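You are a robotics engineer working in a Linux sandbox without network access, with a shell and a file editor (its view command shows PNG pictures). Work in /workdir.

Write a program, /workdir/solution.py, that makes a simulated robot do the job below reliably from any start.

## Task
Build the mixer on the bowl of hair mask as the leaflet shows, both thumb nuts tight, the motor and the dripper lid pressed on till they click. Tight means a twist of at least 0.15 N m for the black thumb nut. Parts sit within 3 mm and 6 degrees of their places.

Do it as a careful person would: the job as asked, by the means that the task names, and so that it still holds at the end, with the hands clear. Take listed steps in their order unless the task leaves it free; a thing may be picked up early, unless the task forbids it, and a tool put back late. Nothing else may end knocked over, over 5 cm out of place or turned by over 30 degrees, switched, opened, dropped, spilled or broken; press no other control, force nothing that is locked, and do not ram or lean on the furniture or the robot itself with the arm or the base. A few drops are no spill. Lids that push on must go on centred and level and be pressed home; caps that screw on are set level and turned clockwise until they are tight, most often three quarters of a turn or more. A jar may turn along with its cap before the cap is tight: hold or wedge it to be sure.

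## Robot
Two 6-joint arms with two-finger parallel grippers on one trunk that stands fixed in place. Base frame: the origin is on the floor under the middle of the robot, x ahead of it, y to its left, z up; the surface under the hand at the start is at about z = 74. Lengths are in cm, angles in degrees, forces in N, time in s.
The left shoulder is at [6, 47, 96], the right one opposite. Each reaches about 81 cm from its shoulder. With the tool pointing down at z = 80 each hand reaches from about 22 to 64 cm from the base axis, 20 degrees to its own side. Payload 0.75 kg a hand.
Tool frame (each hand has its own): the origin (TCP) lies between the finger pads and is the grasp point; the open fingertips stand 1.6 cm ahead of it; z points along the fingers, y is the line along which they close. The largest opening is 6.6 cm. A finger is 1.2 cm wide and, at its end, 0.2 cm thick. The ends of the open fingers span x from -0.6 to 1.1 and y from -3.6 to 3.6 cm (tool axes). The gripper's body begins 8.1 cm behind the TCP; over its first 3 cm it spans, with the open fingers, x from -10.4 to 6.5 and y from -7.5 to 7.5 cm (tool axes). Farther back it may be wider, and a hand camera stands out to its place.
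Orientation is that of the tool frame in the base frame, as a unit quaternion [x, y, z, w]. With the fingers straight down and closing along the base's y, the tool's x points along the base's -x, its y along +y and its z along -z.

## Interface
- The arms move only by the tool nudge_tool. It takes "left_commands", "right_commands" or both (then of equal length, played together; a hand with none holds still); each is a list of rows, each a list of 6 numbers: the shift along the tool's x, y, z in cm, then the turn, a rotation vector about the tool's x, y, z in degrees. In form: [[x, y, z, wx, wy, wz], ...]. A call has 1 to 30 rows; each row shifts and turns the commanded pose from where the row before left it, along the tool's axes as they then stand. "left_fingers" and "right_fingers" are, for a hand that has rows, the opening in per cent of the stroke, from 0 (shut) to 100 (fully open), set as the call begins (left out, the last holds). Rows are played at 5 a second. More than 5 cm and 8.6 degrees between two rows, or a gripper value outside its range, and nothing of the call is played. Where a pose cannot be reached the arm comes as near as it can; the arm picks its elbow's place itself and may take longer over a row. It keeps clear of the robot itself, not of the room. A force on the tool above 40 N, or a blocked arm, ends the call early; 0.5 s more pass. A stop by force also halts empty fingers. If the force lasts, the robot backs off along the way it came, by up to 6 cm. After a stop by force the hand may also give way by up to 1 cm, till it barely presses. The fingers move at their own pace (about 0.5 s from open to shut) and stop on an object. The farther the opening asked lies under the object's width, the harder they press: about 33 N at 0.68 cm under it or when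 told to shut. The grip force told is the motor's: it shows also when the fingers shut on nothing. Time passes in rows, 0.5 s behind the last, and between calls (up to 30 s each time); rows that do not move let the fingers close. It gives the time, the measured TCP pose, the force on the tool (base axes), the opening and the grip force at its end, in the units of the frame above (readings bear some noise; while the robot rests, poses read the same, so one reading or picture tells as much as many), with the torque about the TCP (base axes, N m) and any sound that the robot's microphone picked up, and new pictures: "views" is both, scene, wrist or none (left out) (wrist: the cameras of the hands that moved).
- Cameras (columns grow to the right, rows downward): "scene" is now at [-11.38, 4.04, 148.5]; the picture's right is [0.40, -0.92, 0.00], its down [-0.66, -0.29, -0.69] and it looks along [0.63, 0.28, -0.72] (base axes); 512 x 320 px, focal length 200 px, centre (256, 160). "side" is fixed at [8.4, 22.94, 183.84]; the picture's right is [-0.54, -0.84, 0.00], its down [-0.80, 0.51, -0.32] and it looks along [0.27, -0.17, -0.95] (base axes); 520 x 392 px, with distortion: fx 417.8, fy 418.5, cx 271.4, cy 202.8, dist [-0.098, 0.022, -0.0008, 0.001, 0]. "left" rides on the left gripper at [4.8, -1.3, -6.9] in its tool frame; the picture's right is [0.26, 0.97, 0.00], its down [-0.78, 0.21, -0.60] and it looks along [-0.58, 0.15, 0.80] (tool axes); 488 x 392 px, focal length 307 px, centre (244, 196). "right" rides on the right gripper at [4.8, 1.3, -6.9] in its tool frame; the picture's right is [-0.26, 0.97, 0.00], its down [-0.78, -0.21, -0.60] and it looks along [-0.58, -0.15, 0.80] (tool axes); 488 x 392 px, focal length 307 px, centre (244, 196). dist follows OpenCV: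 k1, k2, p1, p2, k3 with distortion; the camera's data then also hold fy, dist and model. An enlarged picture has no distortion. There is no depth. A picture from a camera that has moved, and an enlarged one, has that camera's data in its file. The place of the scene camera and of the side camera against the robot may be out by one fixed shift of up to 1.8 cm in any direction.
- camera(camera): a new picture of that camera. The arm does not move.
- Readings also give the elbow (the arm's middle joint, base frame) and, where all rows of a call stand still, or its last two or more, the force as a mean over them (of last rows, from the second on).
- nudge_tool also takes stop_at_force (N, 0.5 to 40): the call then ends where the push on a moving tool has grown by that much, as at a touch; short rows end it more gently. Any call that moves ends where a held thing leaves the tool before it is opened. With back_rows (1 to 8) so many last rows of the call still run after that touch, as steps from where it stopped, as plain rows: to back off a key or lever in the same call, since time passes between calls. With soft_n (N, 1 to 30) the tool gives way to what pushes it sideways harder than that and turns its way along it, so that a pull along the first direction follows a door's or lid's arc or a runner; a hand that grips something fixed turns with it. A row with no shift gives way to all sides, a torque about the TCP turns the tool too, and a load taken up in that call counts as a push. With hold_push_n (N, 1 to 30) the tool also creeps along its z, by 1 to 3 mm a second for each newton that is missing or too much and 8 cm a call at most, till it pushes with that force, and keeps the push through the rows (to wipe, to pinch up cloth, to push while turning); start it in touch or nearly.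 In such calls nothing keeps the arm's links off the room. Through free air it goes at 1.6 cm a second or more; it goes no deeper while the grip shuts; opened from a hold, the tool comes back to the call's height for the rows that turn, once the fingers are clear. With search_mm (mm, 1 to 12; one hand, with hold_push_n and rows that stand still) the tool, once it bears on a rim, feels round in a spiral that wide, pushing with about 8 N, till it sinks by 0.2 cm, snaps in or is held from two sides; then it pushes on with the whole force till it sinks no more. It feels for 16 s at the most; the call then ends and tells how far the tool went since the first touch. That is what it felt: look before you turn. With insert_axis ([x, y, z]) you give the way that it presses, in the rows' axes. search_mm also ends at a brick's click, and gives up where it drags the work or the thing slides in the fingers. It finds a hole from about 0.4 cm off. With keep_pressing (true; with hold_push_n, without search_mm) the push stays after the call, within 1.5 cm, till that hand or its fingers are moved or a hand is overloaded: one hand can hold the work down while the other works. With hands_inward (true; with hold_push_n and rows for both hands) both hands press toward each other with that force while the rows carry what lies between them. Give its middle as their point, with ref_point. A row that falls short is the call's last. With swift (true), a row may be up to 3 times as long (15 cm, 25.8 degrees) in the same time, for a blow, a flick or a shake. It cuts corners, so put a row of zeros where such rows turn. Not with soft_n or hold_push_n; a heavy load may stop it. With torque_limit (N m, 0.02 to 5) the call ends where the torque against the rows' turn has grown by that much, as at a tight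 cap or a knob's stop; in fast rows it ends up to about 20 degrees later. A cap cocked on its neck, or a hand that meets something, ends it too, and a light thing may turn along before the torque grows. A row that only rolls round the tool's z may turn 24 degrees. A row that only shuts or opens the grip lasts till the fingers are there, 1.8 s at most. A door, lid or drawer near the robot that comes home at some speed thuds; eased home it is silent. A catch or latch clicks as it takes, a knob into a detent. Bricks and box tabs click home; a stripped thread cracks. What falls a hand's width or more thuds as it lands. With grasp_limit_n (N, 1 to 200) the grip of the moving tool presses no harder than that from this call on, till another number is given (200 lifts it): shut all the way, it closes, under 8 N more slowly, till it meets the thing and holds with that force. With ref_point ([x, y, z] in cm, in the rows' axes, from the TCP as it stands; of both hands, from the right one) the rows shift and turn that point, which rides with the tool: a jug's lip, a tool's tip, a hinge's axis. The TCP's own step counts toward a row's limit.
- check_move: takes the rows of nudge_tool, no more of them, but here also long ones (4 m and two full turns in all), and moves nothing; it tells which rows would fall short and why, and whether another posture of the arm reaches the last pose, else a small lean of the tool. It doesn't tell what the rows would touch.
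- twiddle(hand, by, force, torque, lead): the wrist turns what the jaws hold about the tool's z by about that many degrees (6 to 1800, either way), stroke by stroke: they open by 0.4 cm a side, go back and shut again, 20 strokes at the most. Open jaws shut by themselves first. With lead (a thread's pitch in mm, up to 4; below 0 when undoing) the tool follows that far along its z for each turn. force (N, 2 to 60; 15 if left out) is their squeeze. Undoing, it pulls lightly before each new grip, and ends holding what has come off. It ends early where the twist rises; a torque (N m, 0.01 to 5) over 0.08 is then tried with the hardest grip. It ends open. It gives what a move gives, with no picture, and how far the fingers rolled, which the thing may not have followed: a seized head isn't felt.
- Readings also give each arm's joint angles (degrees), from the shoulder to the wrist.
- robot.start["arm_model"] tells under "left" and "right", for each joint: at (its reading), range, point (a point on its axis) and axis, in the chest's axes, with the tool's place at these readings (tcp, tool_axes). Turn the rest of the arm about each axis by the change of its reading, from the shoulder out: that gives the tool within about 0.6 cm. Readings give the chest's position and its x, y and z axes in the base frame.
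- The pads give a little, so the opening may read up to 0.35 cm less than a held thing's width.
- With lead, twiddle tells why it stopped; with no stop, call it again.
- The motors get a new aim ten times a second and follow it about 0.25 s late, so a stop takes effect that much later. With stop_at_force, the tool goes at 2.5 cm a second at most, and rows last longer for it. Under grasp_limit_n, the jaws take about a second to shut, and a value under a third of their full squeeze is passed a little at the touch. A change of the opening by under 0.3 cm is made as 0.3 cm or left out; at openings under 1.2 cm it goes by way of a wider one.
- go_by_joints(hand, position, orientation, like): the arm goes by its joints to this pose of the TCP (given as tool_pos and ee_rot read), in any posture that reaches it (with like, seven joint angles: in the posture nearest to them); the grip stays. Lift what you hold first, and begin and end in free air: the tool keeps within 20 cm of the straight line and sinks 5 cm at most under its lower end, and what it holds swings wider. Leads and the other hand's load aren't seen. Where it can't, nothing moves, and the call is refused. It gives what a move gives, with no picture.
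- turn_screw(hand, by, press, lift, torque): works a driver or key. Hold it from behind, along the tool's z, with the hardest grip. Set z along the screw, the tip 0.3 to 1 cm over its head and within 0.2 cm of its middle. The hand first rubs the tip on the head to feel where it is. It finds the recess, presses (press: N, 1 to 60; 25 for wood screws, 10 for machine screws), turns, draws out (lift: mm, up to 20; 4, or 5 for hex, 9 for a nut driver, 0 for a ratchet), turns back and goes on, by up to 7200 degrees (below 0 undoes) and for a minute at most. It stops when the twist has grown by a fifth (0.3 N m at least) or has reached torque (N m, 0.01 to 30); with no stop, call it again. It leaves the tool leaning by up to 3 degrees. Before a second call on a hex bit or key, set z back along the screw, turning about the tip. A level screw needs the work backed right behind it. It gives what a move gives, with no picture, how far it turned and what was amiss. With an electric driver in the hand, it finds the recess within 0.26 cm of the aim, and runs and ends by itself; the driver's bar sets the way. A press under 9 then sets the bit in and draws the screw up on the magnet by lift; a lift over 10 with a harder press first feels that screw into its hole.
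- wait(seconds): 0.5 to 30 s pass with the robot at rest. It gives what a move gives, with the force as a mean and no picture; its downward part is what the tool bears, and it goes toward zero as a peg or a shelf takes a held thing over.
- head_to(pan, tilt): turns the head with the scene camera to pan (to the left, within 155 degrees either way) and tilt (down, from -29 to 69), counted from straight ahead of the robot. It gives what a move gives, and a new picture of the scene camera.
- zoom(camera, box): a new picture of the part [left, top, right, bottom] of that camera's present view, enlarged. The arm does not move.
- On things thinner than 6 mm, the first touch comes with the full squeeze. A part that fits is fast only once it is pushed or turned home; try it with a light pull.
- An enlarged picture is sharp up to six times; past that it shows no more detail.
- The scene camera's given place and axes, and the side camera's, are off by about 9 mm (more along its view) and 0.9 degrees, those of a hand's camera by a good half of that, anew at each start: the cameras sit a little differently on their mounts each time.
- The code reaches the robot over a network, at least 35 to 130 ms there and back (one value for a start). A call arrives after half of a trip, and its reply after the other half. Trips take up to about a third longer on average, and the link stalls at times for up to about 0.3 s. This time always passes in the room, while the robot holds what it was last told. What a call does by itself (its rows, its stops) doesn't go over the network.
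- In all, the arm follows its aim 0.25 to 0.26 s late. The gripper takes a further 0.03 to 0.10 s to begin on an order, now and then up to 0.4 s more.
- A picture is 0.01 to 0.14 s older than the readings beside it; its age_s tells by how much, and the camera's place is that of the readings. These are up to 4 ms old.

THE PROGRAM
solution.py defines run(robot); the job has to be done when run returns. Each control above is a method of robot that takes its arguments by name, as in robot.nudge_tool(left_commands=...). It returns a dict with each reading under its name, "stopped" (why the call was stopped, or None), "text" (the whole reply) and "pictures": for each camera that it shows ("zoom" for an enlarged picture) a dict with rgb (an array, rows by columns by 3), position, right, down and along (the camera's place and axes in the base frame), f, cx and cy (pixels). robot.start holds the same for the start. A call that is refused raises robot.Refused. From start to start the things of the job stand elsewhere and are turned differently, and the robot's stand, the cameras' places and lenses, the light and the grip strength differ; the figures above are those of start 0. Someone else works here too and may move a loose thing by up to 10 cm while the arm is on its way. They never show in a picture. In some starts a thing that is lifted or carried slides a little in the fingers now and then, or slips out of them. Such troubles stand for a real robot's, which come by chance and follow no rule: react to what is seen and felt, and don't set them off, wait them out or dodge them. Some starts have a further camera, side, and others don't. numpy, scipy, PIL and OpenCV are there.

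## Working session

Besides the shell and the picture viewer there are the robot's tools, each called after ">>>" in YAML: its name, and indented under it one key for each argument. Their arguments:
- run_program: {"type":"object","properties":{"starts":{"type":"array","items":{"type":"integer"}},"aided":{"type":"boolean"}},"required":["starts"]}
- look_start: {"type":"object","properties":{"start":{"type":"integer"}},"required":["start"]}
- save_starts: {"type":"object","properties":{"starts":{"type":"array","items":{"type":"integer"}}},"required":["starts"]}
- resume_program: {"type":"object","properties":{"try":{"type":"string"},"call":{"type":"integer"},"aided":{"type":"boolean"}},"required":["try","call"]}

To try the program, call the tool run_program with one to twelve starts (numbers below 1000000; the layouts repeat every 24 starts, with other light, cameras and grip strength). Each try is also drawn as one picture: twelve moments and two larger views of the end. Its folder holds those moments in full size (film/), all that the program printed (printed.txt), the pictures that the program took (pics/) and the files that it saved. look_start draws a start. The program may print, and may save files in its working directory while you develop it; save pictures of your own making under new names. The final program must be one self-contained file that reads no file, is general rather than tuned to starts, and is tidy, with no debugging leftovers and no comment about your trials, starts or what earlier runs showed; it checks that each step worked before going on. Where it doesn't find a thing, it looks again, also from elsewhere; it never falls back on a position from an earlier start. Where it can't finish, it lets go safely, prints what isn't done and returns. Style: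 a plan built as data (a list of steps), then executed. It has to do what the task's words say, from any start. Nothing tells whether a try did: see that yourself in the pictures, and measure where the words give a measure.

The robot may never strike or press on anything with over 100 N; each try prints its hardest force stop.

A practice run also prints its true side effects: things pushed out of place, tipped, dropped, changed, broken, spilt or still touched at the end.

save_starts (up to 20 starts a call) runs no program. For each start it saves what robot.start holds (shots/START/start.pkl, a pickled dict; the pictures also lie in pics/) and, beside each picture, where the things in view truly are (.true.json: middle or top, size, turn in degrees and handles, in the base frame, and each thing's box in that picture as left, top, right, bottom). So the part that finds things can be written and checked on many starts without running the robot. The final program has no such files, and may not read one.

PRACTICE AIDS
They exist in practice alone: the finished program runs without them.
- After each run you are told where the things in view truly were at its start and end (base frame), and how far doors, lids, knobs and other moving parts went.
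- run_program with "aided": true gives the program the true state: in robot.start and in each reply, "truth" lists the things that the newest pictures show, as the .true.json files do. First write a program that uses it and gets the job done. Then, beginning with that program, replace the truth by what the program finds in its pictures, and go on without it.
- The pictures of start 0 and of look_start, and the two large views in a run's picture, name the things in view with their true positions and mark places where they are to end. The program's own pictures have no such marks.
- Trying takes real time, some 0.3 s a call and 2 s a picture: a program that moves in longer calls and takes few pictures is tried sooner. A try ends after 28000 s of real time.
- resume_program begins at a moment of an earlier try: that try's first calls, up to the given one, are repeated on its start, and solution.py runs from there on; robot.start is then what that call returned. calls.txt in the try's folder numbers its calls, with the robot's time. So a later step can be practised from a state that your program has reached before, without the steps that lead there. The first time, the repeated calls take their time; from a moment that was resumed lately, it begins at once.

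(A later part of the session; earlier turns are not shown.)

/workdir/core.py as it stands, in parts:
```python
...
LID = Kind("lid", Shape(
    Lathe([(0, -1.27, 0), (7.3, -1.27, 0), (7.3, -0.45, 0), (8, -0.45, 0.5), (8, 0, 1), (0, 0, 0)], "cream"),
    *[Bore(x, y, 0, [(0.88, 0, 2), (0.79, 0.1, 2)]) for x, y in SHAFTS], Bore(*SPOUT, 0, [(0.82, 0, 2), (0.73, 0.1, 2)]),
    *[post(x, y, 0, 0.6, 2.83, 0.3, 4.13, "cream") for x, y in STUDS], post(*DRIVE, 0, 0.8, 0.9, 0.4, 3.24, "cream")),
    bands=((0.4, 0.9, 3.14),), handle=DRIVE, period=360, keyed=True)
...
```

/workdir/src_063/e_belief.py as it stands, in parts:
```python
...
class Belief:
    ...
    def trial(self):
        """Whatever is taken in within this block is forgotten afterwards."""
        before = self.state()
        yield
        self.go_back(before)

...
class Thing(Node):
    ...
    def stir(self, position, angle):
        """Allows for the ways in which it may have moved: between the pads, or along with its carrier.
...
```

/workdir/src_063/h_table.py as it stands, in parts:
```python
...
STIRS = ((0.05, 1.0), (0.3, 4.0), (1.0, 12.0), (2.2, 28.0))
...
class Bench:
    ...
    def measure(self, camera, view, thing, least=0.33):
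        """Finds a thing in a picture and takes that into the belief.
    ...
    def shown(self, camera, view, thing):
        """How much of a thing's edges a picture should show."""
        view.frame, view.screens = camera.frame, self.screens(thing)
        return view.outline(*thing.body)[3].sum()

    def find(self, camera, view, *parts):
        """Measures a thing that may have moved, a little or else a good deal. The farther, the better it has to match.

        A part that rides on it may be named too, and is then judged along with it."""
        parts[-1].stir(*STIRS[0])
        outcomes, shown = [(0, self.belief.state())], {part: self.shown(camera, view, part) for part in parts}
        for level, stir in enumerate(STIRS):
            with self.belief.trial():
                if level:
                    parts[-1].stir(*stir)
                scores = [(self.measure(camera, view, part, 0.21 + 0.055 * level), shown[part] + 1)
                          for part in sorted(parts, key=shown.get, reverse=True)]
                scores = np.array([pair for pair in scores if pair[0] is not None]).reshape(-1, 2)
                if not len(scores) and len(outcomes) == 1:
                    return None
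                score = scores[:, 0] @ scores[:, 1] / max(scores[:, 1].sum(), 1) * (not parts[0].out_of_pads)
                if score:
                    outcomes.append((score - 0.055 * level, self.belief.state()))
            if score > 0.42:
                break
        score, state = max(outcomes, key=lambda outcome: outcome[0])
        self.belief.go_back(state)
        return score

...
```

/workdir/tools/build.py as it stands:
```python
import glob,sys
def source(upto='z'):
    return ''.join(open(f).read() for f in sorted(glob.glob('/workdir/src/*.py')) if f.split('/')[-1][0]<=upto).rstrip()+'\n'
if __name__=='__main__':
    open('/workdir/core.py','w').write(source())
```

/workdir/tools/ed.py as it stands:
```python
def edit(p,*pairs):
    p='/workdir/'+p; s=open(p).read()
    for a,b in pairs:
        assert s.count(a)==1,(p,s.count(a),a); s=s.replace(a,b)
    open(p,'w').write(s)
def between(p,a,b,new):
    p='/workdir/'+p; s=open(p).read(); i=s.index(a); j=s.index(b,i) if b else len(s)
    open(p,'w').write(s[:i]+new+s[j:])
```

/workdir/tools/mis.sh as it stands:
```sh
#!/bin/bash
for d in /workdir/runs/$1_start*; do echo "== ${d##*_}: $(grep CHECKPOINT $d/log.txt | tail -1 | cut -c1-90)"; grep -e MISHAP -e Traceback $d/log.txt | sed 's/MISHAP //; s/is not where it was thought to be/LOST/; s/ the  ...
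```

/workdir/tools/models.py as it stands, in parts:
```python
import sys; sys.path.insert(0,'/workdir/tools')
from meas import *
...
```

```bash
cd /workdir; awk '/STEP cover/{c++} c>=1' runs/063_start139/log.txt | grep -v "settle\|sink to" | cut -c1-200 | sed -n 1,110p
```

```text
 529 STEP cover
 529  travel left [ 33.  22.  72.   1.  85. -57.] short -0.3
 531   m l lid score 0.43 seen 263 step [ 0.03 -0.05 -0.04 -0.09 -0.04 -0.05] chi 1 true [-0.03 -0.01 -0.04] tilt 0.3/0
 531   m l orange gear score 0.53 seen 451 step [0.   0.02 0.08 0.03 0.01 0.02] chi 0 true [-0.05 -0.03 -0.06] tilt 0.2/0
 531   m l orange gear score 0.49 seen 460 step [-0.1   0.07  0.05  0.    0.    0.16] chi 22 true [-0.   -0.12 -0.02] tilt 0.1/0
 531   m FAIL l blue gear score 0.33 seen 302 step [ 0.04 -0.08 -0.14  0.08  0.13 -0.1 ] chi 1 true [-0.03 -0.05 -0.02] tilt 0.1/0
 531   m l beater score 0.63 seen 37 step [-0.02  0.07  0.28 -0.03 -0.06  0.  ] chi 2 true [ 0.07 -0.07 -0.04] tilt 0.3/1
 531  travel left [-20. -15. 100.   0.  85. -57.] short -0.5
 532  travel right [ 47.  35.  69. -14.  66. -69.] short -0.3
 534   spot cover [48.83 -6.17 77.2 ] tilt 0 true [-0.17 -0.07  0.  ] 0 [0.68 0.68 0.35]
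 535  travel right [ 62.  53.  41. -31.  94.   2.] short -0.2
 537   m r cover score 0.66 seen 379 step [ 0.03  0.08 -0.2   0.12 -0.08  0.  ] chi 1 true [-0.17 -0.03 -0.01] tilt 0.1/0
 537   m r cover score 0.65 seen 364 step [ 0.09 -0.01 -0.14 -0.08 -0.17 -0.13] chi 2 true [-0.17 -0.03 -0.02] tilt 0.1/0
 537   m r cover score 0.37 seen 394 step [ 0.25  0.65 -1.75 -0.05 -0.02 -0.  ] chi 18 true [-0.17 -0.06 -1.42] tilt 179.8/0
 537   m r cover score 0.38 seen 372 step [ 0.1   0.02 -0.23 -0.08 -0.26 -0.16] chi 2 true [-0.16 -0.03 -1.51] tilt 179.9/0
 537   m FAIL r cover score 0.66 seen 379 step [ -0.16   1.18  -1.82 -11.54 -12.47  -9.45] chi 72 true [ 0.02 -1.15  1.62] tilt 17.1/0
 537   m FAIL r cover score 0.14 seen 315 step [-0.44  0.18  0.53 -2.55  4.72 -2.34] chi 6 true [ 0.02 -1.15  1.62] tilt 17.1/0
 537   m FAIL r cover score 0.35 seen 306 step [  0.86   1.22  -0.63  -2.32  -5.42 -19.67] chi 58 true [-0.89 -1.09  1.03] tilt 12.7/0
 537   m FAIL r cover score 0.18 seen 352 step [ 0.29  1.58 -0.86 -4.48 -3.11 -3.99] chi 24 true [-0.89 -1.09  1.03] tilt 12.7/0
 537   m FAIL r cover score 0.13 seen 388 step [-0.44  0.41  0.89 -0.24  3.75 -7.73] chi 11 true [-0.39 -0.89  0.18] tilt 167.5/0
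 537   m FAIL r cover score 0.07 seen 373 step [-0.02  0.31 -0.37 -5.87  2.52  2.94] chi 8 true [-0.39 -0.89  0.18] tilt 167.5/0
 537   m r cover score 0.66 seen 379 step [ 0.03  0.08 -0.2   0.12 -0.08  0.  ] chi 1 true [-0.17 -0.03 -0.01] tilt 0.1/0
 537   m r cover score 0.65 seen 364 step [ 0.09 -0.01 -0.14 -0.08 -0.17 -0.13] chi 2 true [-0.17 -0.03 -0.02] tilt 0.1/0
 537 IDENT cover [48.83 -6.13 77.18] tilt 0 true [-0.17 -0.03 -0.02] 0
 537 PICK left cover pitch 45 w 5.17 at [48.83 -6.13 77.18]
 537  travel right [ -5. -15. 100.   0.  85.   2.] short -0.3
 538  travel left [ 42.  55.  58.  48.  43. -75.] short -0.2
 540   m l cover score 0.41 seen 172 step [ 0.04 -0.13 -0.16  0.14 -0.34  0.38] chi 8 true [-0.16 -0.07 -0.04] tilt 0.3/0
 540   m l cover score 0.41 seen 172 step [ 0.03 -0.13 -0.16  0.24 -0.42  0.51] chi 6 true [-0.15 -0.11 -0.08] tilt 0.5/0
 540   m l cover score 0.41 seen 172 step [ 0.03 -0.14 -0.17  0.32 -0.51  0.67] chi 2 true [-0.14 -0.16 -0.15] tilt 0.7/0
 540   m l cover score 0.41 seen 172 step [ 0.03 -0.14 -0.17  0.34 -0.51  0.68] chi 0 true [-0.13 -0.17 -0.17] tilt 0.8/0
 546   fingers left 0 -> 5.05 30.9
 548   m l cover score 0.40 seen 125 step [ 0.01  0.03  0.09  1.76  1.06 -2.44] chi 3 true [-0.14 -0.02 -0.07] tilt 1.9/0
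 548   m l cover score 0.40 seen 126 step [ 0.01  0.03  0.09  1.76  1.06 -2.48] chi 1 true [-0.15 -0.01 -0.07] tilt 1.9/0
 548   m l cover score 0.40 seen 126 step [ 0.01  0.03  0.09  1.76  1.07 -2.53] chi 0 true [-0.15 -0.01 -0.07] tilt 1.9/0
 548   m l cover score 0.40 seen 126 step [ 0.01  0.03  0.09  1.76  1.07 -2.53] chi 0 true [-0.15 -0.01 -0.07] tilt 1.9/0
 548  travel left [ 48.  42.  59. -44.  93. 108.] short -0.0
 550 FIT left cover pitch 47
 552   m l cover score 0.43 seen 126 step [ 0.01 -0.01 -0.01  0.03 -0.1   0.11] chi 0 true [-0.1   0.04 -0.09] tilt 0.3/2
 645 MISHAP cover: the cover does not go on
 646   fingers left 0 -> 5.03 30.2
 646 STEP cover
 646  travel left [ 48.  42.  59. -44.  93. 108.] short -0.2
 647 FIT left cover pitch 47
 649   m l cover score 0.52 seen 125 step [-0.07 -0.14  0.16 -4.23  2.33  0.13] chi 23 true [-0.21  0.05 -0.11] tilt 5.0/3
 739 MISHAP cover: the cover does not go on
 740   fingers left 0 -> 5.03 30.5
 740 STEP cover
 740  travel left [ 49.  44.  59. -48.  94. 109.] short -0.2
 741 FIT left cover pitch 52
 743   m l cover score 0.51 seen 124 step [-0.07 -0.14  0.19 -3.81  2.64  0.46] chi 22 true [-0.12  0.08 -0.06] tilt 4.7/3
 834   moved mixer bowl [46.4, 17.8, 78.4] 130.0 -> [46.7, 17.8, 78.4] 129.0
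 836 MISHAP cover: the cover does not go on
 837   fingers left 0 -> 5.03 30.4
 837 PUT AWAY left
 837 PUT DOWN left
 838   m l cover score 0.57 seen 130 step [-0.04 -0.05  0.2  -0.65  1.42  0.68] chi 11 true [-0.11  0.08 -0.02] tilt 1.8/2
 838  travel left [  46.   48.   79.   81.   41. -111.] short -0.0
 841   m l cover score 0.56 seen 129 step [-0.   -0.    0.01  0.04 -0.05  0.15] chi 0 true [-0.08 -0.06  0.  ] tilt 0.2/1
 843   fingers left 6.2 -> 6.23 0.0
 844  travel left [-20. -15. 100.   0.  85. -90.] short -0.2
 858   m h lid score 0.64 seen 363 step [ 0.54  0.05 -0.02  0.02 -0.07 -5.75] chi 0 true [ 0.18 -0.04 -0.01] tilt 0.3/0
 858 FOLLOW BOWL False [46.53 17.64 78.38] -51
 858   spot motor [ 53.24 -17.09  77.06] tilt 89 true [-0.16 -0.09  0.06] 90 [0.7  0.7  0.22]
 858   spot dripper [ 58.78 -24.24  77.91] tilt 1 true [-0.12 -0.24  0.01] 0 [0.63 0.63 0.42]
 858   spot dripper lid [ 70.03 -25.36  74.75] tilt 0 true [-0.07 -0.36  0.05] 0 [0.58 0.58 0.4 ]
 858   spot thumb nut [ 36.45 -14.43  75.8 ] tilt 0 true [-0.15  0.07  0.  ] 0 [0.7  0.7  0.43]
 858   spot thumb nut [ 40.13 -30.35  75.  ] tilt 179 true [-0.27 -0.05  0.  ] 180 [0.6 0.6 0.5]
 858   spot cover [40.7  -4.89 77.24] tilt 0 true [-0.1   0.01  0.04] 0 [0.68 0.28 0.19]
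 858 STEP cover
 858  travel left [ 31.  26.  66.   1.  87. -88.] short -0.5
 860   m l lid score 0.42 seen 261 step [ 0.36 -0.01  0.01  0.02 -0.02 -5.64] chi 35 true [-0.24 -0.09 -0.01] tilt 0.3/0
 860   m l lid score 0.42 seen 261 step [ 0.36 -0.01  0.01  0.03 -0.02 -5.66] chi 7 true [-0.06 -0.1  -0.01] tilt 0.2/0
 860   m l lid score 0.42 seen 261 step [ 0.36 -0.01  0.01  0.03 -0.03 -5.67] chi 0 true [-0.  -0.1 -0. ] tilt 0.2/0
 860   m l lid score 0.42 seen 261 step [ 0.36 -0.01  0.01  0.03 -0.02 -5.67] chi 0 true [ 0.01 -0.1   0.  ] tilt 0.2/0
 860   m l orange gear score 0.52 seen 455 step [-0.04 -0.04  0.1   0.04 -0.    0.22] chi 8 true [ 0.09 -0.13 -0.01] tilt 0.1/0
 860   m l orange gear score 0.48 seen 459 step [-0.01  0.14  0.11  0.05 -0.01  0.04] chi 11 true [-0.11 -0.28 -0.01] tilt 0.2/0
 860   m l blue gear score 0.33 seen 324 step [ 0.1  -0.01  0.11  0.01  0.06 -0.28] chi 8 true [-0.05 -0.17 -0.01] tilt 0.1/0
 860  travel left [-20. -15. 100.   0.  85. -87.] short -0.5
 861  travel right [52. 34. 69. -2. 77. -9.] short -0.4
 863   spot cover [40.7  -4.95 77.22] tilt 0 true [-0.1  -0.05  0.02] 0 [0.68 0.67 0.34]
 864  travel right [ 64.  45.  52. -16.  87.  65.] short -0.2
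 866   m r cover score 0.66 seen 356 step [ 0.06  0.06 -0.19  0.    0.    0.  ] chi 0 true [-0.05  0.   -0.14] tilt 0.1/0
 866   m r cover score 0.61 seen 361 step [ 0.08 -0.06 -0.02  0.15 -0.2  -0.08] chi 3 true [-0.07 -0.02 -0.04] tilt 0.3/0
 866   m r cover score 0.35 seen 377 step [ 0.48  0.47 -1.7  -0.01  0.02 -0.  ] chi 17 true [-0.12 -0.06 -1.41] tilt 179.5/0
 866   m r cover score 0.34 seen 375 step [ 0.14  0.   -0.24  0.26 -0.29 -0.07] chi 5 true [-0.08 -0.02 -1.51] tilt 179.7/0
 866   m FAIL r cover score 0.35 seen 377 step [  0.17   1.37  -0.95  10.02  -1.26 -19.43] chi 47 true [-0.21 -1.37 -0.75] tilt 169.4/0
 866   m FAIL r cover score 0.30 seen 365 step [  0.31   1.22  -1.02   6.83  -4.01 -19.95] chi 46 true [-0.21 -1.37 -0.75] tilt 169.4/0
 866   m r cover score 0.38 seen 305 step [  1.7    0.44  -0.79   4.79   8.36 -14.28] chi 48 true [0.06 0.16 0.24] tilt 11.6/0
 866   m FAIL r cover score 0.27 seen 337 step [ 0.25 -0.24 -0.3  -0.55  0.1  -0.28] chi 16 true [0.06 0.16 0.24] tilt 11.6/0
 866   m FAIL r cover score 0.08 seen 333 step [ 0.16 -0.39  0.66 -0.57  2.14 -5.8 ] chi 7 true [-1.56 -0.15 -0.06] tilt 163.3/0
 866   m FAIL r cover score 0.11 seen 341 step [-0.15 -0.13 -0.66 -0.29  2.84 -4.75] chi 5 true [-1.56 -0.15 -0.06] tilt 163.3/0
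 866   m r cover score 0.66 seen 356 step [ 0.06  0.06 -0.19  0.    0.    0.  ] chi 0 true [-0.05  0.   -0.14] tilt 0.1/0
 866   m r cover score 0.61 seen 361 step [ 0.08 -0.06 -0.02  0.15 -0.2  -0.08] chi 3 true [-0.07 -0.02 -0.04] tilt 0.3/0
 866 IDENT cover [40.73 -4.92 77.16] tilt 0 true [-0.07 -0.02 -0.04] 0
 866 PICK left cover pitch 15 w 5.17 at [40.73 -4.92 77.16]
 866  travel right [ -5. -15. 100.   0.  85.  64.] short -0.3
 867  travel left [57. 53. 51.  3. 61. -8.] short -0.2
 869   m l cover score 0.37 seen 215 step [-0.03 -0.04  0.02  0.04 -0.08  0.05] chi 0 true [-0.08 -0.04 -0.04] tilt 0.3/0
 869   m l cover score 0.37 seen 215 step [-0.03 -0.04  0.02  0.04 -0.08  0.05] chi 0 true [-0.09 -0.06 -0.04] tilt 0.3/0
 869   m l cover score 0.37 seen 215 step [-0.02 -0.04  0.02  0.05 -0.08  0.05] chi 0 true [-0.09 -0.07 -0.03] tilt 0.3/0
 869   m FAIL l cover score 0.37 seen 215 step [-0.02 -0.04  0.02  0.05 -0.09  0.05] chi 0 true [-0.07 -0.02 -0.04] tilt 0.3/0
 875   moved gear cover [40.8, -4.9, 77.2] 160.0 -> [41.1, -5.0, 77.2] 160.0
 875   fingers left 0 -> 5.11 30.9
 877   m l cover score 0.25 seen 176 step [ 0.03 -0.12 -0.02 -0.87 -0.38  0.57] chi 1 true [-0.13 -0.01 -0.06] tilt 1.0/0
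 877   m FAIL l cover score 0.25 seen 176 step [ 0.03 -0.12 -0.02 -0.87 -0.38  0.59] chi 0 true [-0.16  0.11 -0.05] tilt 0.2/0
 877   m FAIL l cover score 0.25 seen 176 step [ 0.03 -0.12 -0.02 -0.88 -0.39  0.6 ] chi 0 true [-0.16  0.11 -0.05] tilt 0.2/0
 877   m FAIL l cover score 0.25 seen 176 step [ 0.03 -0.12 -0.02 -0.88 -0.39  0.61] chi 0 true [-0.16  0.11 -0.05] tilt 0.2/0
 877  travel left [ 37.  42.  48. -12.  95. 115.] short -0.2
 879 FIT left cover pitch 15
```

```bash
cd /workdir; awk '/STEP cover/{c++} c>=1' runs/063_start146/log.txt | grep -v "settle" | cut -c1-170 | sed -n 1,95p
```

```text
 368 STEP cover
 368  travel left [ 44.  19.  77.   0.  81. -18.] short -0.2
 370   m l lid score 0.52 seen 277 step [ 0.05 -0.02 -0.02 -0.07 -0.1  -0.1 ] chi 1 true [-0.3   0.32  0.03] tilt 0.2/0
 370   m l orange gear score 0.59 seen 457 step [ 0.    0.02  0.08  0.02 -0.01 -0.06] chi 1 true [-0.31  0.36  0.03] tilt 0.2/0
 370   m l orange gear score 0.61 seen 452 step [-0.02  0.01  0.08  0.16 -0.   -0.02] chi 0 true [-0.35  0.3   0.03] tilt 0.2/0
 370   m l blue gear score 0.38 seen 302 step [ 0.08 -0.09 -0.2   0.23  0.06 -0.02] chi 1 true [-0.26  0.34 -0.01] tilt 0.4/0
 370   m l beater score 0.57 seen 37 step [-0.03  0.11  0.35 -0.04  0.17  0.05] chi 7 true [-0.43  0.28  0.06] tilt 0.3/0
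 370   m l beater score 0.63 seen 37 step [-0.05  0.05  0.32 -0.03  0.08 -0.06] chi 4 true [-0.48  0.33  0.07] tilt 0.3/0
 370  travel left [-20. -15. 100.   0.  85. -18.] short -0.5
 371  travel right [42. 38. 62. 12. 71. 68.] short -0.4
 373   spot cover [47.85 -5.15 77.64] tilt 5 true [-0.15  0.35  0.44] 0 [0.61 0.61 0.27]
 374  travel right [ 23.  34.  83.  53.  55. 113.] short -0.2
 376   m r cover score 0.59 seen 330 step [ 0.11 -0.03 -0.69  0.23  5.82  0.05] chi 5 true [-0.07  0.34 -0.11] tilt 0.2/0
 376   m r cover score 0.54 seen 377 step [-0.03  0.03 -0.04 -0.13  0.1  -0.08] chi 1 true [-0.07  0.34 -0.1 ] tilt 0.1/0
 376   m FAIL r cover score 0.24 seen 340 step [ 0.35 -0.12 -0.95 -1.31 -2.27  0.32] chi 6 true [-0.37  0.39 -0.33] tilt 170.4/0
 376   m FAIL r cover score 0.28 seen 391 step [ 0.28 -0.02 -1.38  9.    2.83  0.63] chi 19 true [-0.37  0.39 -0.33] tilt 170.4/0
 376   m FAIL r cover score 0.08 seen 369 step [ 0.53 -0.09 -0.46  1.2  -4.03 -5.65] chi 7 true [-1.85 -0.3  -0.4 ] tilt 171.2/0
 376   m FAIL r cover score 0.07 seen 362 step [-0.13  0.15 -0.28  2.5  -2.05 -4.37] chi 3 true [-1.85 -0.3  -0.4 ] tilt 171.2/0
 376   m FAIL r cover score 0.21 seen 378 step [-0.5   0.83 -1.23 -7.03  0.36 -0.89] chi 22 true [ 0.41 -0.46  0.  ] tilt 179.9/0
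 376   m FAIL r cover score 0.28 seen 391 step [-0.5   0.82 -1.71 -0.03 -0.01  0.01] chi 18 true [ 0.41 -0.46  0.  ] tilt 179.9/0
 376   m FAIL r cover score 0.14 seen 353 step [ 1.24 -0.03  1.35 -1.68 -0.62 12.3 ] chi 23 true [-0.21  1.52  1.08] tilt 17.4/0
 376   m FAIL r cover score 0.04 seen 353 step [-0.3   0.22 -0.5   0.56 -3.43 -1.51] chi 3 true [-0.21  1.52  1.08] tilt 17.4/0
 376   m FAIL r cover score 0.05 seen 312 step [ 0.5  -0.1   0.08 -2.1   0.33  4.06] chi 3 true [-0.12  2.13  0.46] tilt 160.3/0
 376   m FAIL r cover score 0.10 seen 339 step [ 0.82 -0.61  0.25 -5.66 -1.17  1.15] chi 8 true [-0.12  2.13  0.46] tilt 160.3/0
 376   m r cover score 0.59 seen 330 step [ 0.11 -0.03 -0.69  0.23  5.82  0.05] chi 5 true [-0.07  0.34 -0.11] tilt 0.2/0
 376   m r cover score 0.54 seen 377 step [-0.03  0.03 -0.04 -0.13  0.1  -0.08] chi 1 true [-0.07  0.34 -0.1 ] tilt 0.1/0
 376 IDENT cover [47.93 -5.16 77.1 ] tilt 0 true [-0.07  0.34 -0.1 ] 0
 376 PICK right cover pitch 45 w 5.17 at [47.93 -5.16 77.1 ]
 376  travel right [ 31.  37.  93.  69.  30. -98.] short -0.2
 379   m r cover score 0.39 seen 206 step [ 0.04  0.    0.02 -0.08 -0.5  -0.09] chi 6 true [-0.06  0.34 -0.09] tilt 0.3/0
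 379   m r cover score 0.39 seen 206 step [ 0.04  0.    0.02 -0.07 -0.54 -0.09] chi 3 true [-0.03  0.34 -0.09] tilt 0.4/0
 379   m r cover score 0.39 seen 206 step [ 0.04  0.    0.02 -0.07 -0.59 -0.09] chi 1 true [-0.03  0.34 -0.08] tilt 0.6/0
 379   m r cover score 0.39 seen 206 step [ 0.04 -0.    0.02 -0.07 -0.6  -0.09] chi 0 true [-0.03  0.34 -0.08] tilt 0.6/0
 385   fingers right 0 -> 5.08 32.3
 387   m r cover score 0.44 seen 168 step [ 0.03  0.14  0.06  0.39 -0.25  0.31] chi 1 true [-0.12  0.29 -0.02] tilt 0.8/0
 387  travel right [ 53.  49.  46.  11.  42. -17.] short -0.2
 388 FIT right cover pitch 44
 392   m r cover score 0.41 seen 168 step [ 0.02  0.03 -0.01  0.05 -0.13 -0.02] chi 0 true [-0.38  0.31 -0.01] tilt 0.4/1
 392   m r cover score 0.40 seen 168 step [ 0.01  0.03 -0.01  0.01 -0.11  0.  ] chi 0 true [-0.38  0.32 -0.02] tilt 0.4/1
 392   m r cover score 0.40 seen 168 step [ 0.01  0.03 -0.01  0.01 -0.11  0.  ] chi 0 true [-0.38  0.32 -0.02] tilt 0.4/1
 392   m r cover score 0.40 seen 168 step [ 0.01  0.03 -0.01  0.01 -0.11  0.  ] chi 0 true [-0.38  0.32 -0.02] tilt 0.4/1
 398   sink to 4.27 at 4.21 aside [0. 0.] off [ 0.07 -0.04  0.   -0.02 -0.01 -0.23] F [19.6, 24.6, -2.8] gap 5.02
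 399   sink to 3.76 at 3.89 aside [0. 0.] off [ 0.05  0.08  0.    0.21 -0.34  0.04] F [3.0, 2.8, 3.5] gap 5.02
 400   sink to 3.31 at 3.34 aside [0. 0.] off [-0.01 -0.   -0.    0.15 -0.25  0.08] F [2.6, 2.7, 4.6] gap 5.02
 401   sink to 2.86 at 3.21 aside [0. 0.] off [ 0.    0.09  0.    0.29 -0.11 -0.12] F [-10.6, -13.3, 0.8] gap 5.02
 402   sink to 2.41 at 2.04 aside [0. 0.] off [-0.11 -0.15 -0.   -0.33  0.27 -0.27] F [-13.8, -17.7, 0.5] gap 5.02
 403   sink to 1.59 at 1.96 aside [0. 0.] off [ 0.1   0.07  0.    0.41 -0.11 -0.35] F [2.3, 2.9, 5.7] gap 5.02
 407   sink to 1.51 at 1.86 aside [0.08 0.08] off [ 0.13  0.15  0.    0.82  0.08 -0.58] F [-4.6, -5.2, 2.8] gap 5.02
 408   sink to 1.06 at 1.81 aside [0.08 0.08] off [ 0.11  0.13  0.    0.81  0.25 -0.79] F [-10.2, -13.7, 4.7] gap 5.02
 409   sink to 0.61 at 1.71 aside [0.08 0.08] off [ 0.21  0.36  0.    1.5   0.02 -0.99] F [0.7, -0.4, 10.0] gap 5.02
 413   sink to 1.26 at 1.72 aside [-0.08  0.08] off [ 0.04  0.15  0.    0.41 -0.11 -0.34] F [-8.9, -13.4, 5.4] gap 5.02
 414   sink to 0.81 at 1.72 aside [-0.08  0.08] off [ 0.15  0.36  0.    1.08 -0.28 -0.25] F [2.4, 3.4, 7.7] gap 5.02
 418   sink to 1.27 at 1.71 aside [-0.08 -0.08] off [ 0.06  0.07 -0.    0.45  0.1  -0.43] F [-10.7, -14.2, 5.1] gap 5.02
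 419   sink to 0.82 at 1.29 aside [-0.08 -0.08] off [ 0.29  0.1   0.    0.63  0.09 -0.5 ] F [-10.1, -12.5, 3.9] gap 5.05
 420   sink to 0.37 at 1.17 aside [-0.08 -0.08] off [ 0.43  0.16  0.    1.04 -0.25 -0.51] F [7.4, 7.6, 9.3] gap 5.02
 424   sink to 0.72 at 1.22 aside [ 0.08 -0.08] off [ 0.1   0.1   0.    0.33 -0.25  0.04] F [-2.0, -4.4, 6.7] gap 5.02
 428   sink to 0.77 at 1.20 aside [0.22 0.  ] off [ 0.15  0.03  0.    0.63 -0.08 -0.28] F [-8.7, -11.2, 5.4] gap 5.02
 429   sink to 0.32 at 1.23 aside [0.22 0.  ] off [ 0.27  0.11  0.    0.75 -0.54 -0.13] F [-13.7, -18.5, 4.8] gap 5.02
 433   sink to 0.78 at 1.25 aside [0.16 0.16] off [ 0.24  0.03  0.    0.66 -0.12 -0.23] F [8.3, 7.4, 8.4] gap 5.02
 437   sink to 0.80 at 1.18 aside [0.   0.22] off [ 0.1  -0.06  0.    0.28 -0.16  0.06] F [2.3, 0.8, 8.0] gap 5.02
 441   sink to 0.73 at 0.68 aside [-0.16  0.16] off [-0.06 -0.11 -0.   -0.03  0.12 -0.01] F [-10.3, -15.3, 2.7] gap 5.02
 442   sink to 0.23 at 0.72 aside [-0.16  0.16] off [ 0.11  0.02  0.    0.27 -0.25 -0.13] F [-10.3, -14.4, 3.8] gap 5.02
 443   sink to -0.20 at 0.55 aside [-0.16  0.16] off [ 0.22  0.12  0.    0.71 -0.64 -0.22] F [-4.2, -6.9, 4.0] gap 5.02
 444   sink to -0.35 at 0.42 aside [-0.16  0.16] off [ 0.17  0.14  0.    0.72 -0.43  0.13] F [-10.7, -13.9, 4.6] gap 5.02
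 445   sink to -0.50 at 0.33 aside [-0.16  0.16] off [ 0.22  0.14  0.    0.91 -0.56 -0.09] F [5.0, 4.5, 7.5] gap 5.02
 449   sink to -0.12 at 0.37 aside [-0.22  0.  ] off [ 0.1   0.15 -0.    0.47 -0.17  0.01] F [-10.8, -14.0, 1.7] gap 5.02
 450   sink to -0.27 at 0.35 aside [-0.22  0.  ] off [ 0.16  0.26  0.    0.91 -0.21 -0.3 ] F [8.7, 10.0, 6.9] gap 5.02
 454   sink to -0.10 at 0.36 aside [-0.16 -0.16] off [ 0.08  0.12 -0.    0.41 -0.11 -0.31] F [1.3, 1.4, 6.1] gap 5.02
 458   sink to -0.09 at 0.35 aside [-0.   -0.22] off [ 0.01  0.23  0.    0.44 -0.13 -0.04] F [1.2, 1.9, 6.0] gap 5.02
 462   sink to -0.10 at 0.38 aside [ 0.16 -0.16] off [-0.12  0.02 -0.    0.39  0.4  -0.03] F [-11.4, -12.9, 3.6] gap 5.02
 463   sink to -0.25 at 0.37 aside [ 0.16 -0.16] off [ 0.13  0.24  0.    0.66 -0.12 -0.21] F [-2.6, -4.7, 5.1] gap 5.02
 464   sink to -0.40 at 0.34 aside [ 0.16 -0.16] off [ 0.18  0.29  0.    0.81 -0.27 -0.34] F [7.8, 8.3, 7.4] gap 5.02
 468   sink to -0.11 at 0.35 aside [0.32 0.13] off [ 0.08  0.11  0.    0.53 -0.2  -0.17] F [2.4, 4.0, 9.1] gap 5.02
 472   sink to -0.10 at 0.36 aside [0.13 0.31] off [ 0.23  0.03  0.    0.18 -0.13 -0.17] F [-6.9, -8.9, 7.9] gap 5.02
 476   sink to -0.09 at 0.33 aside [-0.13  0.32] off [ 0.26 -0.03  0.    0.53 -0.03 -0.37] F [-1.1, -3.2, 4.9] gap 5.02
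 477   sink to -0.24 at 0.31 aside [-0.13  0.32] off [ 0.37  0.02  0.    0.64 -0.62 -0.06] F [-9.2, -14.8, 3.9] gap 5.02
 478   sink to -0.39 at 0.31 aside [-0.13  0.32] off [ 0.39 -0.    0.    0.58 -0.7   0.18] F [4.2, 2.9, 5.4] gap 5.02
 479   sink to -0.54 at 0.29 aside [-0.13  0.32] off [ 0.43  0.04  0.    0.84 -0.92 -0.06] F [0.4, -1.2, 7.4] gap 5.02
 483   sink to -0.16 at 0.33 aside [-0.31  0.13] off [ 0.38  0.1   0.    0.68 -0.62 -0.49] F [1.4, -0.4, 6.3] gap 5.02
 487   sink to -0.12 at 0.35 aside [-0.32 -0.13] off [ 0.24  0.11 -0.    0.7  -0.35 -0.28] F [-10.1, -14.6, 2.0] gap 5.02
 488   sink to -0.27 at 0.34 aside [-0.32 -0.13] off [ 0.29  0.23  0.    0.8  -0.77 -0.17] F [-7.8, -12.5, 3.9] gap 5.02
 489   sink to -0.42 at 0.33 aside [-0.32 -0.13] off [ 0.32  0.23  0.    0.71 -0.83 -0.21] F [7.2, 6.6, 7.8] gap 5.02
 493   sink to -0.12 at 0.35 aside [-0.13 -0.31] off [ 0.11  0.25 -0.    0.94  0.17 -0.59] F [-3.7, -5.3, 3.4] gap 5.02
 494   sink to -0.27 at 0.35 aside [-0.13 -0.31] off [ 0.12  0.22 -0.    0.82  0.09 -0.54] F [-0.6, -0.8, 4.4] gap 5.02
 495   sink to -0.42 at 0.34 aside [-0.13 -0.31] off [ 0.17  0.24  0.    0.94 -0.01 -0.59] F [7.3, 9.4, 9.1] gap 5.02
 499   sink to -0.11 at 0.33 aside [ 0.13 -0.32] off [ 0.04  0.26  0.    0.49 -0.4  -0.06] F [-4.8, -6.7, 4.9] gap 5.02
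 500   sink to -0.26 at 0.33 aside [ 0.13 -0.32] off [-0.03  0.26  0.    0.77  0.09 -0.11] F [7.1, 8.4, 8.6] gap 5.02
 504   sink to -0.12 at 0.32 aside [ 0.31 -0.13] off [-0.03  0.18  0.    0.33  0.1  -0.16] F [0.4, 1.4, 7.0] gap 5.02
 506 MISHAP cover: the cover does not go on
 507   fingers right 0 -> 5.02 31.5
 507 STEP cover
 507  travel right [ 53.  49.  46.  11.  42. -17.] short -0.2
 508 FIT right cover pitch 44
 512   m r cover score 0.30 seen 165 step [ 0.05  0.01 -0.25  0.34  0.04 -1.23] chi 26 true [-0.34  0.23 -0.06] tilt 0.2/1
 512   m r cover score 0.43 seen 166 step [ 0.03  0.03 -0.35 -1.12  1.79 -2.16] chi 3 true [-0.35  0.26 -0.18] tilt 2.1/1
```

```bash
cd /workdir; bash tools/mis.sh 063 2>/dev/null | cut -c1-150 | head -70; grep -n -B14 "MISHAP" runs/063_start139/log.txt | grep -v "settle\|sink to" | cut -c1-170 | head -90
```

```text
== start124:  999 CHECKPOINT lid still square call 999 real 4810 cpu 523 robot 1941.8
944 drip pin: fingers did not get drip pin;1002 The mixer is built.
== start130: 1094 CHECKPOINT lid still square call 1094 real 5983 cpu 658 robot 2139.5
178 bush 1: bush LOST;957 dripper: dripper does not go on;1096 The mixer is built.
== start132: 1025 CHECKPOINT lid still square call 1025 real 4579 cpu 472 robot 1928.8
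972 drip pin: fingers did not get drip pin;1027 The mixer is built.
== start133: 1024 CHECKPOINT lid still square call 1024 real 4963 cpu 597 robot 1995.9
451 thumb nut 1: thumb nut LOST;1025 The mixer is built.
== start134: 1059 CHECKPOINT lid still square call 1059 real 5052 cpu 505 robot 1978.2
297 orange gear 2: orange gear LOST;1060 The mixer is built.
== start137: 1041 CHECKPOINT lid still square call 1041 real 4964 cpu 562 robot 2088.9
780 motor: motor LOST;1044 The mixer is built.
== start138: 1044 CHECKPOINT lid still square call 1044 real 5156 cpu 649 robot 2117.2
1045 The mixer is built.
== start139: 1388 CHECKPOINT lid still square call 1388 real 7499 cpu 1008 robot 2882.2
276 orange gear 1: lid LOST x5;645 cover: cover does not go on x3;1390 The mixer is built.
== start144: 1104 CHECKPOINT lid still square call 1104 real 4869 cpu 500 robot 1992.9
312 orange gear 1: fingers did not get orange gear x6;1106 The mixer is built.
== start145:  904 CHECKPOINT lid still square call 904 real 5000 cpu 645 robot 1903.1
852 drip pin: fingers did not get drip pin;907 The mixer is built.
== start146: 1068 CHECKPOINT lid still square call 1068 real 6031 cpu 536 robot 2093.5
506 cover: cover does not go on;1070 The mixer is built.
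== start160:  981 CHECKPOINT lid still square call 981 real 4791 cpu 510 robot 1902.9
983 The mixer is built.
1029- 270   moved cordless motor [55.1, -17.5, 77.0] 154.0 -> [53.4, -17.0, 77.0] 164.0
1030- 270   fingers left 0 -> 1.64 31.3
1031- 272   m l orange gear score 0.39 seen 326 step [-0.06 -0.03  0.    0.51  0.04 -0.61] chi 1 true [-0.15  0.02  0.01] tilt 0.4/0
1032- 272   m l orange gear score 0.39 seen 326 step [-0.06 -0.03  0.    0.51  0.04 -0.61] chi 0 true [-0.15  0.02  0.01] tilt 0.4/0
1033- 272   m l orange gear score 0.39 seen 326 step [-0.06 -0.03  0.    0.51  0.04 -0.61] chi 0 true [-0.15  0.02  0.01] tilt 0.4/0
1034- 272   m l orange gear score 0.39 seen 326 step [-0.06 -0.03  0.    0.51  0.04 -0.61] chi 0 true [-0.15  0.02  0.01] tilt 0.4/0
1035- 272  travel left [ 36.  37.  66.   1.  76. -38.] short -0.2
1036- 273 FIT left orange gear 1 pitch 0
1038- 275   m l orange gear score 0.45 seen 326 step [-0.01  0.    0.01 -0.06 -0.06 -0.24] chi 0 true [-0.07 -0.02  0.06] tilt 0.7/1
1039- 276   m FAIL l lid score 0.18 seen 147 step [-0.    0.06  0.01 -0.12  0.06 -0.12] chi 1 true [-0.04  0.01 -0.01] tilt 0.2/0
1040- 276   m FAIL l lid score 0.18 seen 147 step [ 0.    0.06  0.   -0.22  0.07 -0.17] chi 0 true [-0.04  0.01 -0.01] tilt 0.2/0
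1041- 276   m FAIL l lid score 0.18 seen 146 step [ 0.    0.06  0.   -0.23  0.07 -0.18] chi 0 true [-0.04  0.01 -0.01] tilt 0.2/0
1042- 276   m FAIL l lid score 0.20 seen 141 step [-0.09  0.05 -0.1  -0.92 -1.48 -0.15] chi 2 true [-0.04  0.01 -0.01] tilt 0.2/0
1043: 276 MISHAP orange gear 1: the lid is not where it was thought to be
--
1050- 292   spot dripper [ 59.13 -24.2   77.92] tilt 1 true [-0.07 -0.2   0.02] 0 [0.63 0.63 0.43]
1051- 292   spot blue gear [ 35.13 -22.3   76.16] tilt 2 true [-0.27  0.1   0.06] 0 [0.48 0.48 0.4 ]
1052- 292   spot dripper lid [ 70.02 -25.37  74.75] tilt 0 true [-0.08 -0.37  0.05] 0 [0.55 0.55 0.38]
1053- 292   spot thumb nut [ 36.45 -14.44  75.8 ] tilt 0 true [-0.15  0.06  0.  ] 0 [0.71 0.71 0.43]
1054- 292   spot thumb nut [ 40.12 -30.36  75.  ] tilt 179 true [-0.28 -0.06  0.  ] 180 [0.6  0.6  0.51]
1055- 292 STEP orange gear 1
1056- 292  travel left [ 36.  37.  66.   1.  76. -38.] short -0.2
1057- 293 FIT left orange gear 1 pitch 0
1059- 297   m l orange gear score 0.46 seen 329 step [-0.    0.    0.   -0.04 -0.03 -0.51] chi 1 true [-0.12  0.04  0.08] tilt 0.4/1
1060- 298   m FAIL l lid score 0.18 seen 147 step [-0.    0.05  0.01 -0.07  0.07 -0.29] chi 1 true [-0.04  0.01 -0.01] tilt 0.2/0
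1061- 298   m FAIL l lid score 0.19 seen 147 step [-0.    0.06  0.01 -0.11  0.11 -0.32] chi 0 true [-0.04  0.01 -0.01] tilt 0.2/0
1062- 298   m FAIL l lid score 0.21 seen 142 step [-0.08  0.03 -0.1  -0.61 -1.38 -0.07] chi 4 true [-0.04  0.01 -0.01] tilt 0.2/0
1063- 298   m FAIL l lid score 0.21 seen 142 step [-0.08  0.03 -0.11 -0.8  -1.51 -0.1 ] chi 1 true [-0.04  0.01 -0.01] tilt 0.2/0
1064: 298 MISHAP orange gear 1: the lid is not where it was thought to be
--
1071- 314   spot dripper [ 59.13 -24.2   77.92] tilt 1 true [-0.07 -0.2   0.02] 0 [0.63 0.63 0.43]
1072- 314   spot blue gear [ 35.13 -22.3   76.16] tilt 1 true [-0.27  0.1   0.06] 0 [0.47 0.47 0.38]
1073- 314   spot dripper lid [ 70.02 -25.37  74.75] tilt 0 true [-0.08 -0.37  0.05] 0 [0.55 0.54 0.38]
1074- 314   spot thumb nut [ 36.45 -14.44  75.8 ] tilt 0 true [-0.15  0.06  0.  ] 0 [0.71 0.71 0.42]
1075- 314   spot thumb nut [ 40.12 -30.36  75.  ] tilt 179 true [-0.28 -0.06  0.  ] 180 [0.6  0.59 0.5 ]
1076- 314 STEP orange gear 1
1077- 314  travel left [ 36.  37.  66.   1.  76. -37.] short -0.2
1078- 315 FIT left orange gear 1 pitch 0
1080- 317   m l orange gear score 0.48 seen 329 step [ 0.    0.    0.    0.07 -0.04 -0.35] chi 0 true [-0.06  0.01  0.03] tilt 0.4/1
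1081- 318   m FAIL l lid score 0.20 seen 147 step [-0.01  0.06  0.03 -0.2  -0.02 -0.37] chi 1 true [-0.04  0.01 -0.01] tilt 0.2/0
1082- 318   m FAIL l lid score 0.20 seen 146 step [-0.03  0.06  0.01 -0.36 -0.25 -0.36] chi 1 true [-0.04  0.01 -0.01] tilt 0.2/0
1083- 318   m FAIL l lid score 0.19 seen 146 step [-0.11  0.04 -0.03 -0.52 -1.28 -0.09] chi 3 true [-0.04  0.01 -0.01] tilt 0.2/0
1084- 318   m FAIL l lid score 0.20 seen 145 step [-0.11  0.04 -0.07 -0.77 -1.54 -0.14] chi 1 true [-0.04  0.01 -0.01] tilt 0.2/0
1085: 318 MISHAP orange gear 1: the lid is not where it was thought to be
--
1182- 371 PICK left orange gear pitch 0 w 1.8 at [38.63  7.03 74.84]
1183- 371  travel left [ 51.  44.  73.   0.  63. -17.] short -0.2
1184- 373   m l orange gear score 0.57 seen 438 step [-0.02  0.04 -0.01 -0.14  0.27 -0.01] chi 2 true [-0.09  0.07  0.03] tilt 0.2/0
1186- 377   fingers left 0 -> 1.67 30.6
1187- 379   m l orange gear score 0.46 seen 343 step [-0.04  0.02 -0.02 -0.04  0.31 -0.42] chi 0 true [-0.08  0.05  0.04] tilt 0.2/0
1188- 379  travel left [ 36.  37.  65.   1.  77. -23.] short -0.1
1189- 380 FIT left orange gear 1 pitch 0
1191- 382   m l orange gear score 0.47 seen 343 step [-0.    0.    0.    0.1  -0.06 -0.07] chi 0 true [-0.11  0.    0.05] tilt 0.3/1
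1192- 383   m FAIL l lid score 0.21 seen 136 step [ 0.03  0.03 -0.02 -0.07 -0.16 -0.06] chi 1 true [-0.08  0.02 -0.02] tilt 0.4/0
1193- 383   m FAIL l lid score 0.22 seen 136 step [ 0.04  0.05 -0.04 -0.35 -0.25 -0.37] chi 1 true [-0.08  0.02 -0.02] tilt 0.4/0
1194- 383   m FAIL l lid score 0.22 seen 136 step [ 0.04  0.06 -0.03 -0.42 -0.25 -0.48] chi 0 true [-0.08  0.02 -0.02] tilt 0.4/0
1195- 383   m FAIL l lid score 0.22 seen 136 step [ 0.04  0.06 -0.04 -0.45 -0.29 -0.49] chi 0 true [-0.08  0.02 -0.02] tilt 0.4/0
1196: 383 MISHAP orange gear 1: the lid is not where it was thought to be
--
1204- 399   spot orange gear [39.02 -0.5  75.62] tilt 0 true [-0.08  0.    0.02] 0 [0.51 0.51 0.5 ]
1205- 399   spot blue gear [ 35.14 -22.29  76.16] tilt 1 true [-0.26  0.11  0.06] 0 [0.48 0.47 0.38]
1206- 399   spot dripper lid [ 70.02 -25.37  74.75] tilt 0 true [-0.08 -0.37  0.05] 0 [0.58 0.57 0.4 ]
1207- 399   spot thumb nut [ 36.45 -14.43  75.8 ] tilt 0 true [-0.15  0.07  0.  ] 0 [0.71 0.71 0.44]
1208- 399   spot thumb nut [ 40.12 -30.35  75.  ] tilt 180 true [-0.28 -0.05  0.  ] 180 [0.6 0.6 0.5]
1209- 399 STEP orange gear 1
1210- 399  travel left [ 36.  37.  65.   1.  77. -23.] short -0.2
1211- 400 FIT left orange gear 1 pitch 0
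1213- 402   m l orange gear score 0.47 seen 343 step [-0.    0.    0.   -0.02  0.04 -0.23] chi 0 true [-0.04  0.    0.  ] tilt 0.7/1
1214- 403   m FAIL l lid score 0.21 seen 126 step [0.01 0.02 0.01 0.1  0.01 0.04] chi 0 true [-0.08  0.02 -0.02] tilt 0.4/0
1215- 403   m FAIL l lid score 0.21 seen 126 step [ 0.    0.02  0.01  0.11 -0.08  0.06] chi 0 true [-0.08  0.02 -0.02] tilt 0.4/0
1216- 403   m FAIL l lid score 0.21 seen 126 step [-0.06 -0.   -0.16 -0.66 -1.88 -0.04] chi 8 true [-0.08  0.02 -0.02] tilt 0.4/0
1217- 403   m FAIL l lid score 0.22 seen 120 step [-0.07 -0.   -0.18 -0.83 -2.06 -0.14] chi 3 true [-0.08  0.02 -0.02] tilt 0.4/0
1218: 403 MISHAP orange gear 1: the lid is not where it was thought to be
--
1529: 645 MISHAP cover: the cover does not go on
--
1585: 739 MISHAP cover: the cover does not go on
--
1641- 834   moved mixer bowl [46.4, 17.8, 78.4] 130.0 -> [46.7, 17.8, 78.4] 129.0
1643: 836 MISHAP cover: the cover does not go on
--
2420-1386   m l thumb nut score 0.66 seen 197 step [-0.01  0.    0.01 -0.05  0.06 -0.02] chi 0 true [-0.03 -0.09 -0.04] tilt 0.2/0
2421-1386   m l thumb nut score 0.44 seen 200 step [ 0.02  0.01 -0.03 -0.2  -0.06 -0.08] chi 1 true [ 0.02 -0.04 -0.08] tilt 0.1/0
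2422-1386  travel left [ 14.  38.  54.  27. 102. -42.] short -0.5
2423-1388   m l cover score 0.47 seen 213 step [-0.02 -0.02 -0.03 -0.03 -0.07  0.03] chi 0 true [ 0.04 -0.03 -0.14] tilt 0.3/0
2424-1388   m l bowl score 0.42 seen 42 step [-0.02  0.19  0.13 -0.3   0.08 -0.01] chi 5 true [ 0.16 -0.05 -0.02] tilt 0.4/0
2425-1388   m FAIL l lid score 0.35 seen 87 step [-0.01  0.14  0.   -0.69 -0.11 -0.1 ] chi 27 true [-0.02 -0.13 -0.01] tilt 0.2/0
2426-1388   m l motor score 0.68 seen 114 step [ 0.03  0.07  0.02 -0.19  0.13  0.1 ] chi 2 true [-0.05 -0.09 -0.05] tilt 0.4/0
2427-1388   m l dripper score 0.59 seen 57 step [-0.1  -0.21 -0.28  0.28  0.15 -0.04] chi 4 true [-0.06 -0.07 -0.03] tilt 0.2/0
2428-1388   m l dripper lid score 0.80 seen 110 step [ 0.03  0.04  0.04  0.02 -0.06  0.06] chi 0 true [-0.05 -0.07 -0.08] tilt 0.2/0
```

```bash
cd /workdir; cat > /tmp/e2.py <<'EOF'
import sys; sys.path.insert(0,'/workdir/tools')
from ed import edit
edit('src/h_table.py', ("""        for level, stir in enumerate(STIRS):
            with self.belief.trial():
                if level:
                    parts[-1].stir(*stir)
                scores = [(self.measure(camera, view, part, 0.21 + 0.055 * level), shown[part] + 1)
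                          for part in sorted(parts, key=shown.get, reverse=True)]
""", """        for level, stir in enumerate(STIRS):
            least = 0.15 if level == 0 and parts[-1].kind is LID else 0.21 + 0.055 * level   # the lid's edges are faint
            with self.belief.trial():
                if level:
                    parts[-1].stir(*stir)
                scores = [(self.measure(camera, view, part, least), shown[part] + 1)
                          for part in sorted(parts, key=shown.get, reverse=True)]
"""))
EOF
python3 /tmp/e2.py; python3 tools/build.py; python3 tools/lint.py; cat dev_wrapper.py; sed -n 1,135p src/a_base.py
```

```text
unused run
local unused survey step
local unused find_pins step
local unused draw_bowl_near step
undefined set()
lines 2970 {120: 71, 130: 0, 140: 0, 145: 0, 150: 0}
import sys; sys.path.insert(0,'/workdir')
from harness import *
def run(robot): core.run(Spy(robot))
"""Builds the mixer on the bowl of hair mask.

Every part has a simple solid model. Its edges are fitted to the pictures, and one Kalman filter joins these
measurements with the errors of the arms and the cameras. The job is the list PLAN at the end of this file:
each step checks its own outcome, and after a mishap the hands get clear, look again and take the step anew.
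"""

from collections import Counter
from contextlib import contextmanager, suppress
from dataclasses import dataclass, field
from functools import cache
from itertools import product

import cv2
import numpy as np
from scipy.spatial import ConvexHull, cKDTree
from scipy.spatial.transform import Rotation

cv2.setNumThreads(1)


class Mishap(Exception):
    """A step went wrong in a way that another try may mend."""


class Lost(Mishap):
    """A thing is not where it was thought to be."""

    def __init__(self, thing):
        super().__init__(f"the {thing.kind.name} is not where it was thought to be")
        self.thing = thing


TROUBLES = (Mishap, ValueError, LookupError)   # a picture that shows nothing useful can also upset the arithmetic


# ---------------------------------------------------------------- frames (cm, degrees)

UP = np.array([0.0, 0.0, 1.0])
TABLE_Z = 74.0
BOARD_Z = 74.8
ALOFT = 81.0   # a loose part that lies higher than this lies on the mixer


def turn(axis, degrees):
    """Rotation about x, y or z (0, 1, 2) as a 4 x 4 frame; an array of angles gives a stack."""
    angle = np.radians(degrees)
    frame = np.zeros(np.shape(angle) + (4, 4))
    i, j = (axis + 1) % 3, (axis + 2) % 3
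    frame[..., axis, axis] = frame[..., 3, 3] = 1
    frame[..., i, i] = frame[..., j, j] = np.cos(angle)
    frame[..., j, i] = np.sin(angle)
    frame[..., i, j] = -np.sin(angle)
    return frame


def shift(x=0.0, y=0.0, z=0.0):
    frame = np.eye(4)
    frame[:3, 3] = x, y, z
    return frame


def make_frame(rotation, position):
    frame = np.eye(4)
    frame[:3, :3], frame[:3, 3] = rotation, position
    return frame


def inverse(frame):
    return np.linalg.inv(frame)


def carry(frame, points):
    return np.asarray(points, float) @ frame[:3, :3].T + frame[:3, 3]


def unit(vectors):
    return vectors / np.maximum(np.linalg.norm(vectors, axis=-1, keepdims=True), 1e-12)


def length(vector):
    return float(np.linalg.norm(vector))


def cross(a, b):
    return a[..., [1, 2, 0]] * b[..., [2, 0, 1]] - a[..., [2, 0, 1]] * b[..., [1, 2, 0]]


def rotation_of(vector):
    return cv2.Rodrigues(np.radians(np.asarray(vector, float)))[0]


def vector_of(rotation):
    return Rotation.from_matrix(rotation).as_rotvec(degrees=True)


def turn_between(a, b):
    """The shortest rotation vector that takes direction a to direction b."""
    axis = cross(unit(a), unit(b))
    return unit(axis) * np.degrees(np.arctan2(length(axis), unit(a) @ unit(b)))


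def nudged(frame, step, pivot=None):
    """The frame shifted by step[:3] and turned by step[3:] about a pivot, all in outer axes."""
    pivot = frame[:3, 3] if pivot is None else pivot
    rotation = rotation_of(step[3:])
    return make_frame(rotation @ frame[:3, :3], rotation @ (frame[:3, 3] - pivot) + pivot + step[:3])


def difference(frame, other, point=(0, 0, 0)):
    """Shift of a body point and turn that lead from other to frame."""
    return np.r_[carry(frame, point) - carry(other, point), vector_of(frame[:3, :3] @ other[:3, :3].T)]


def tilt_of(frame):
    return float(np.degrees(np.arccos(np.clip(frame[2, 2], -1, 1))))


def yaw_of(frame):
    return float(np.degrees(np.arctan2(frame[1, 0] - frame[0, 1], frame[0, 0] + frame[1, 1])))


def wrap(degrees, period=360.0):
    return (degrees + period / 2) % period - period / 2


def cheapest(costs):
    return np.unravel_index(np.argmin(costs), np.shape(costs))


def ring(radius, count, phase=0.0):
    angles = np.radians(phase + np.arange(count) * 360 / count)
    return radius * np.c_[np.cos(angles), np.sin(angles)]
```

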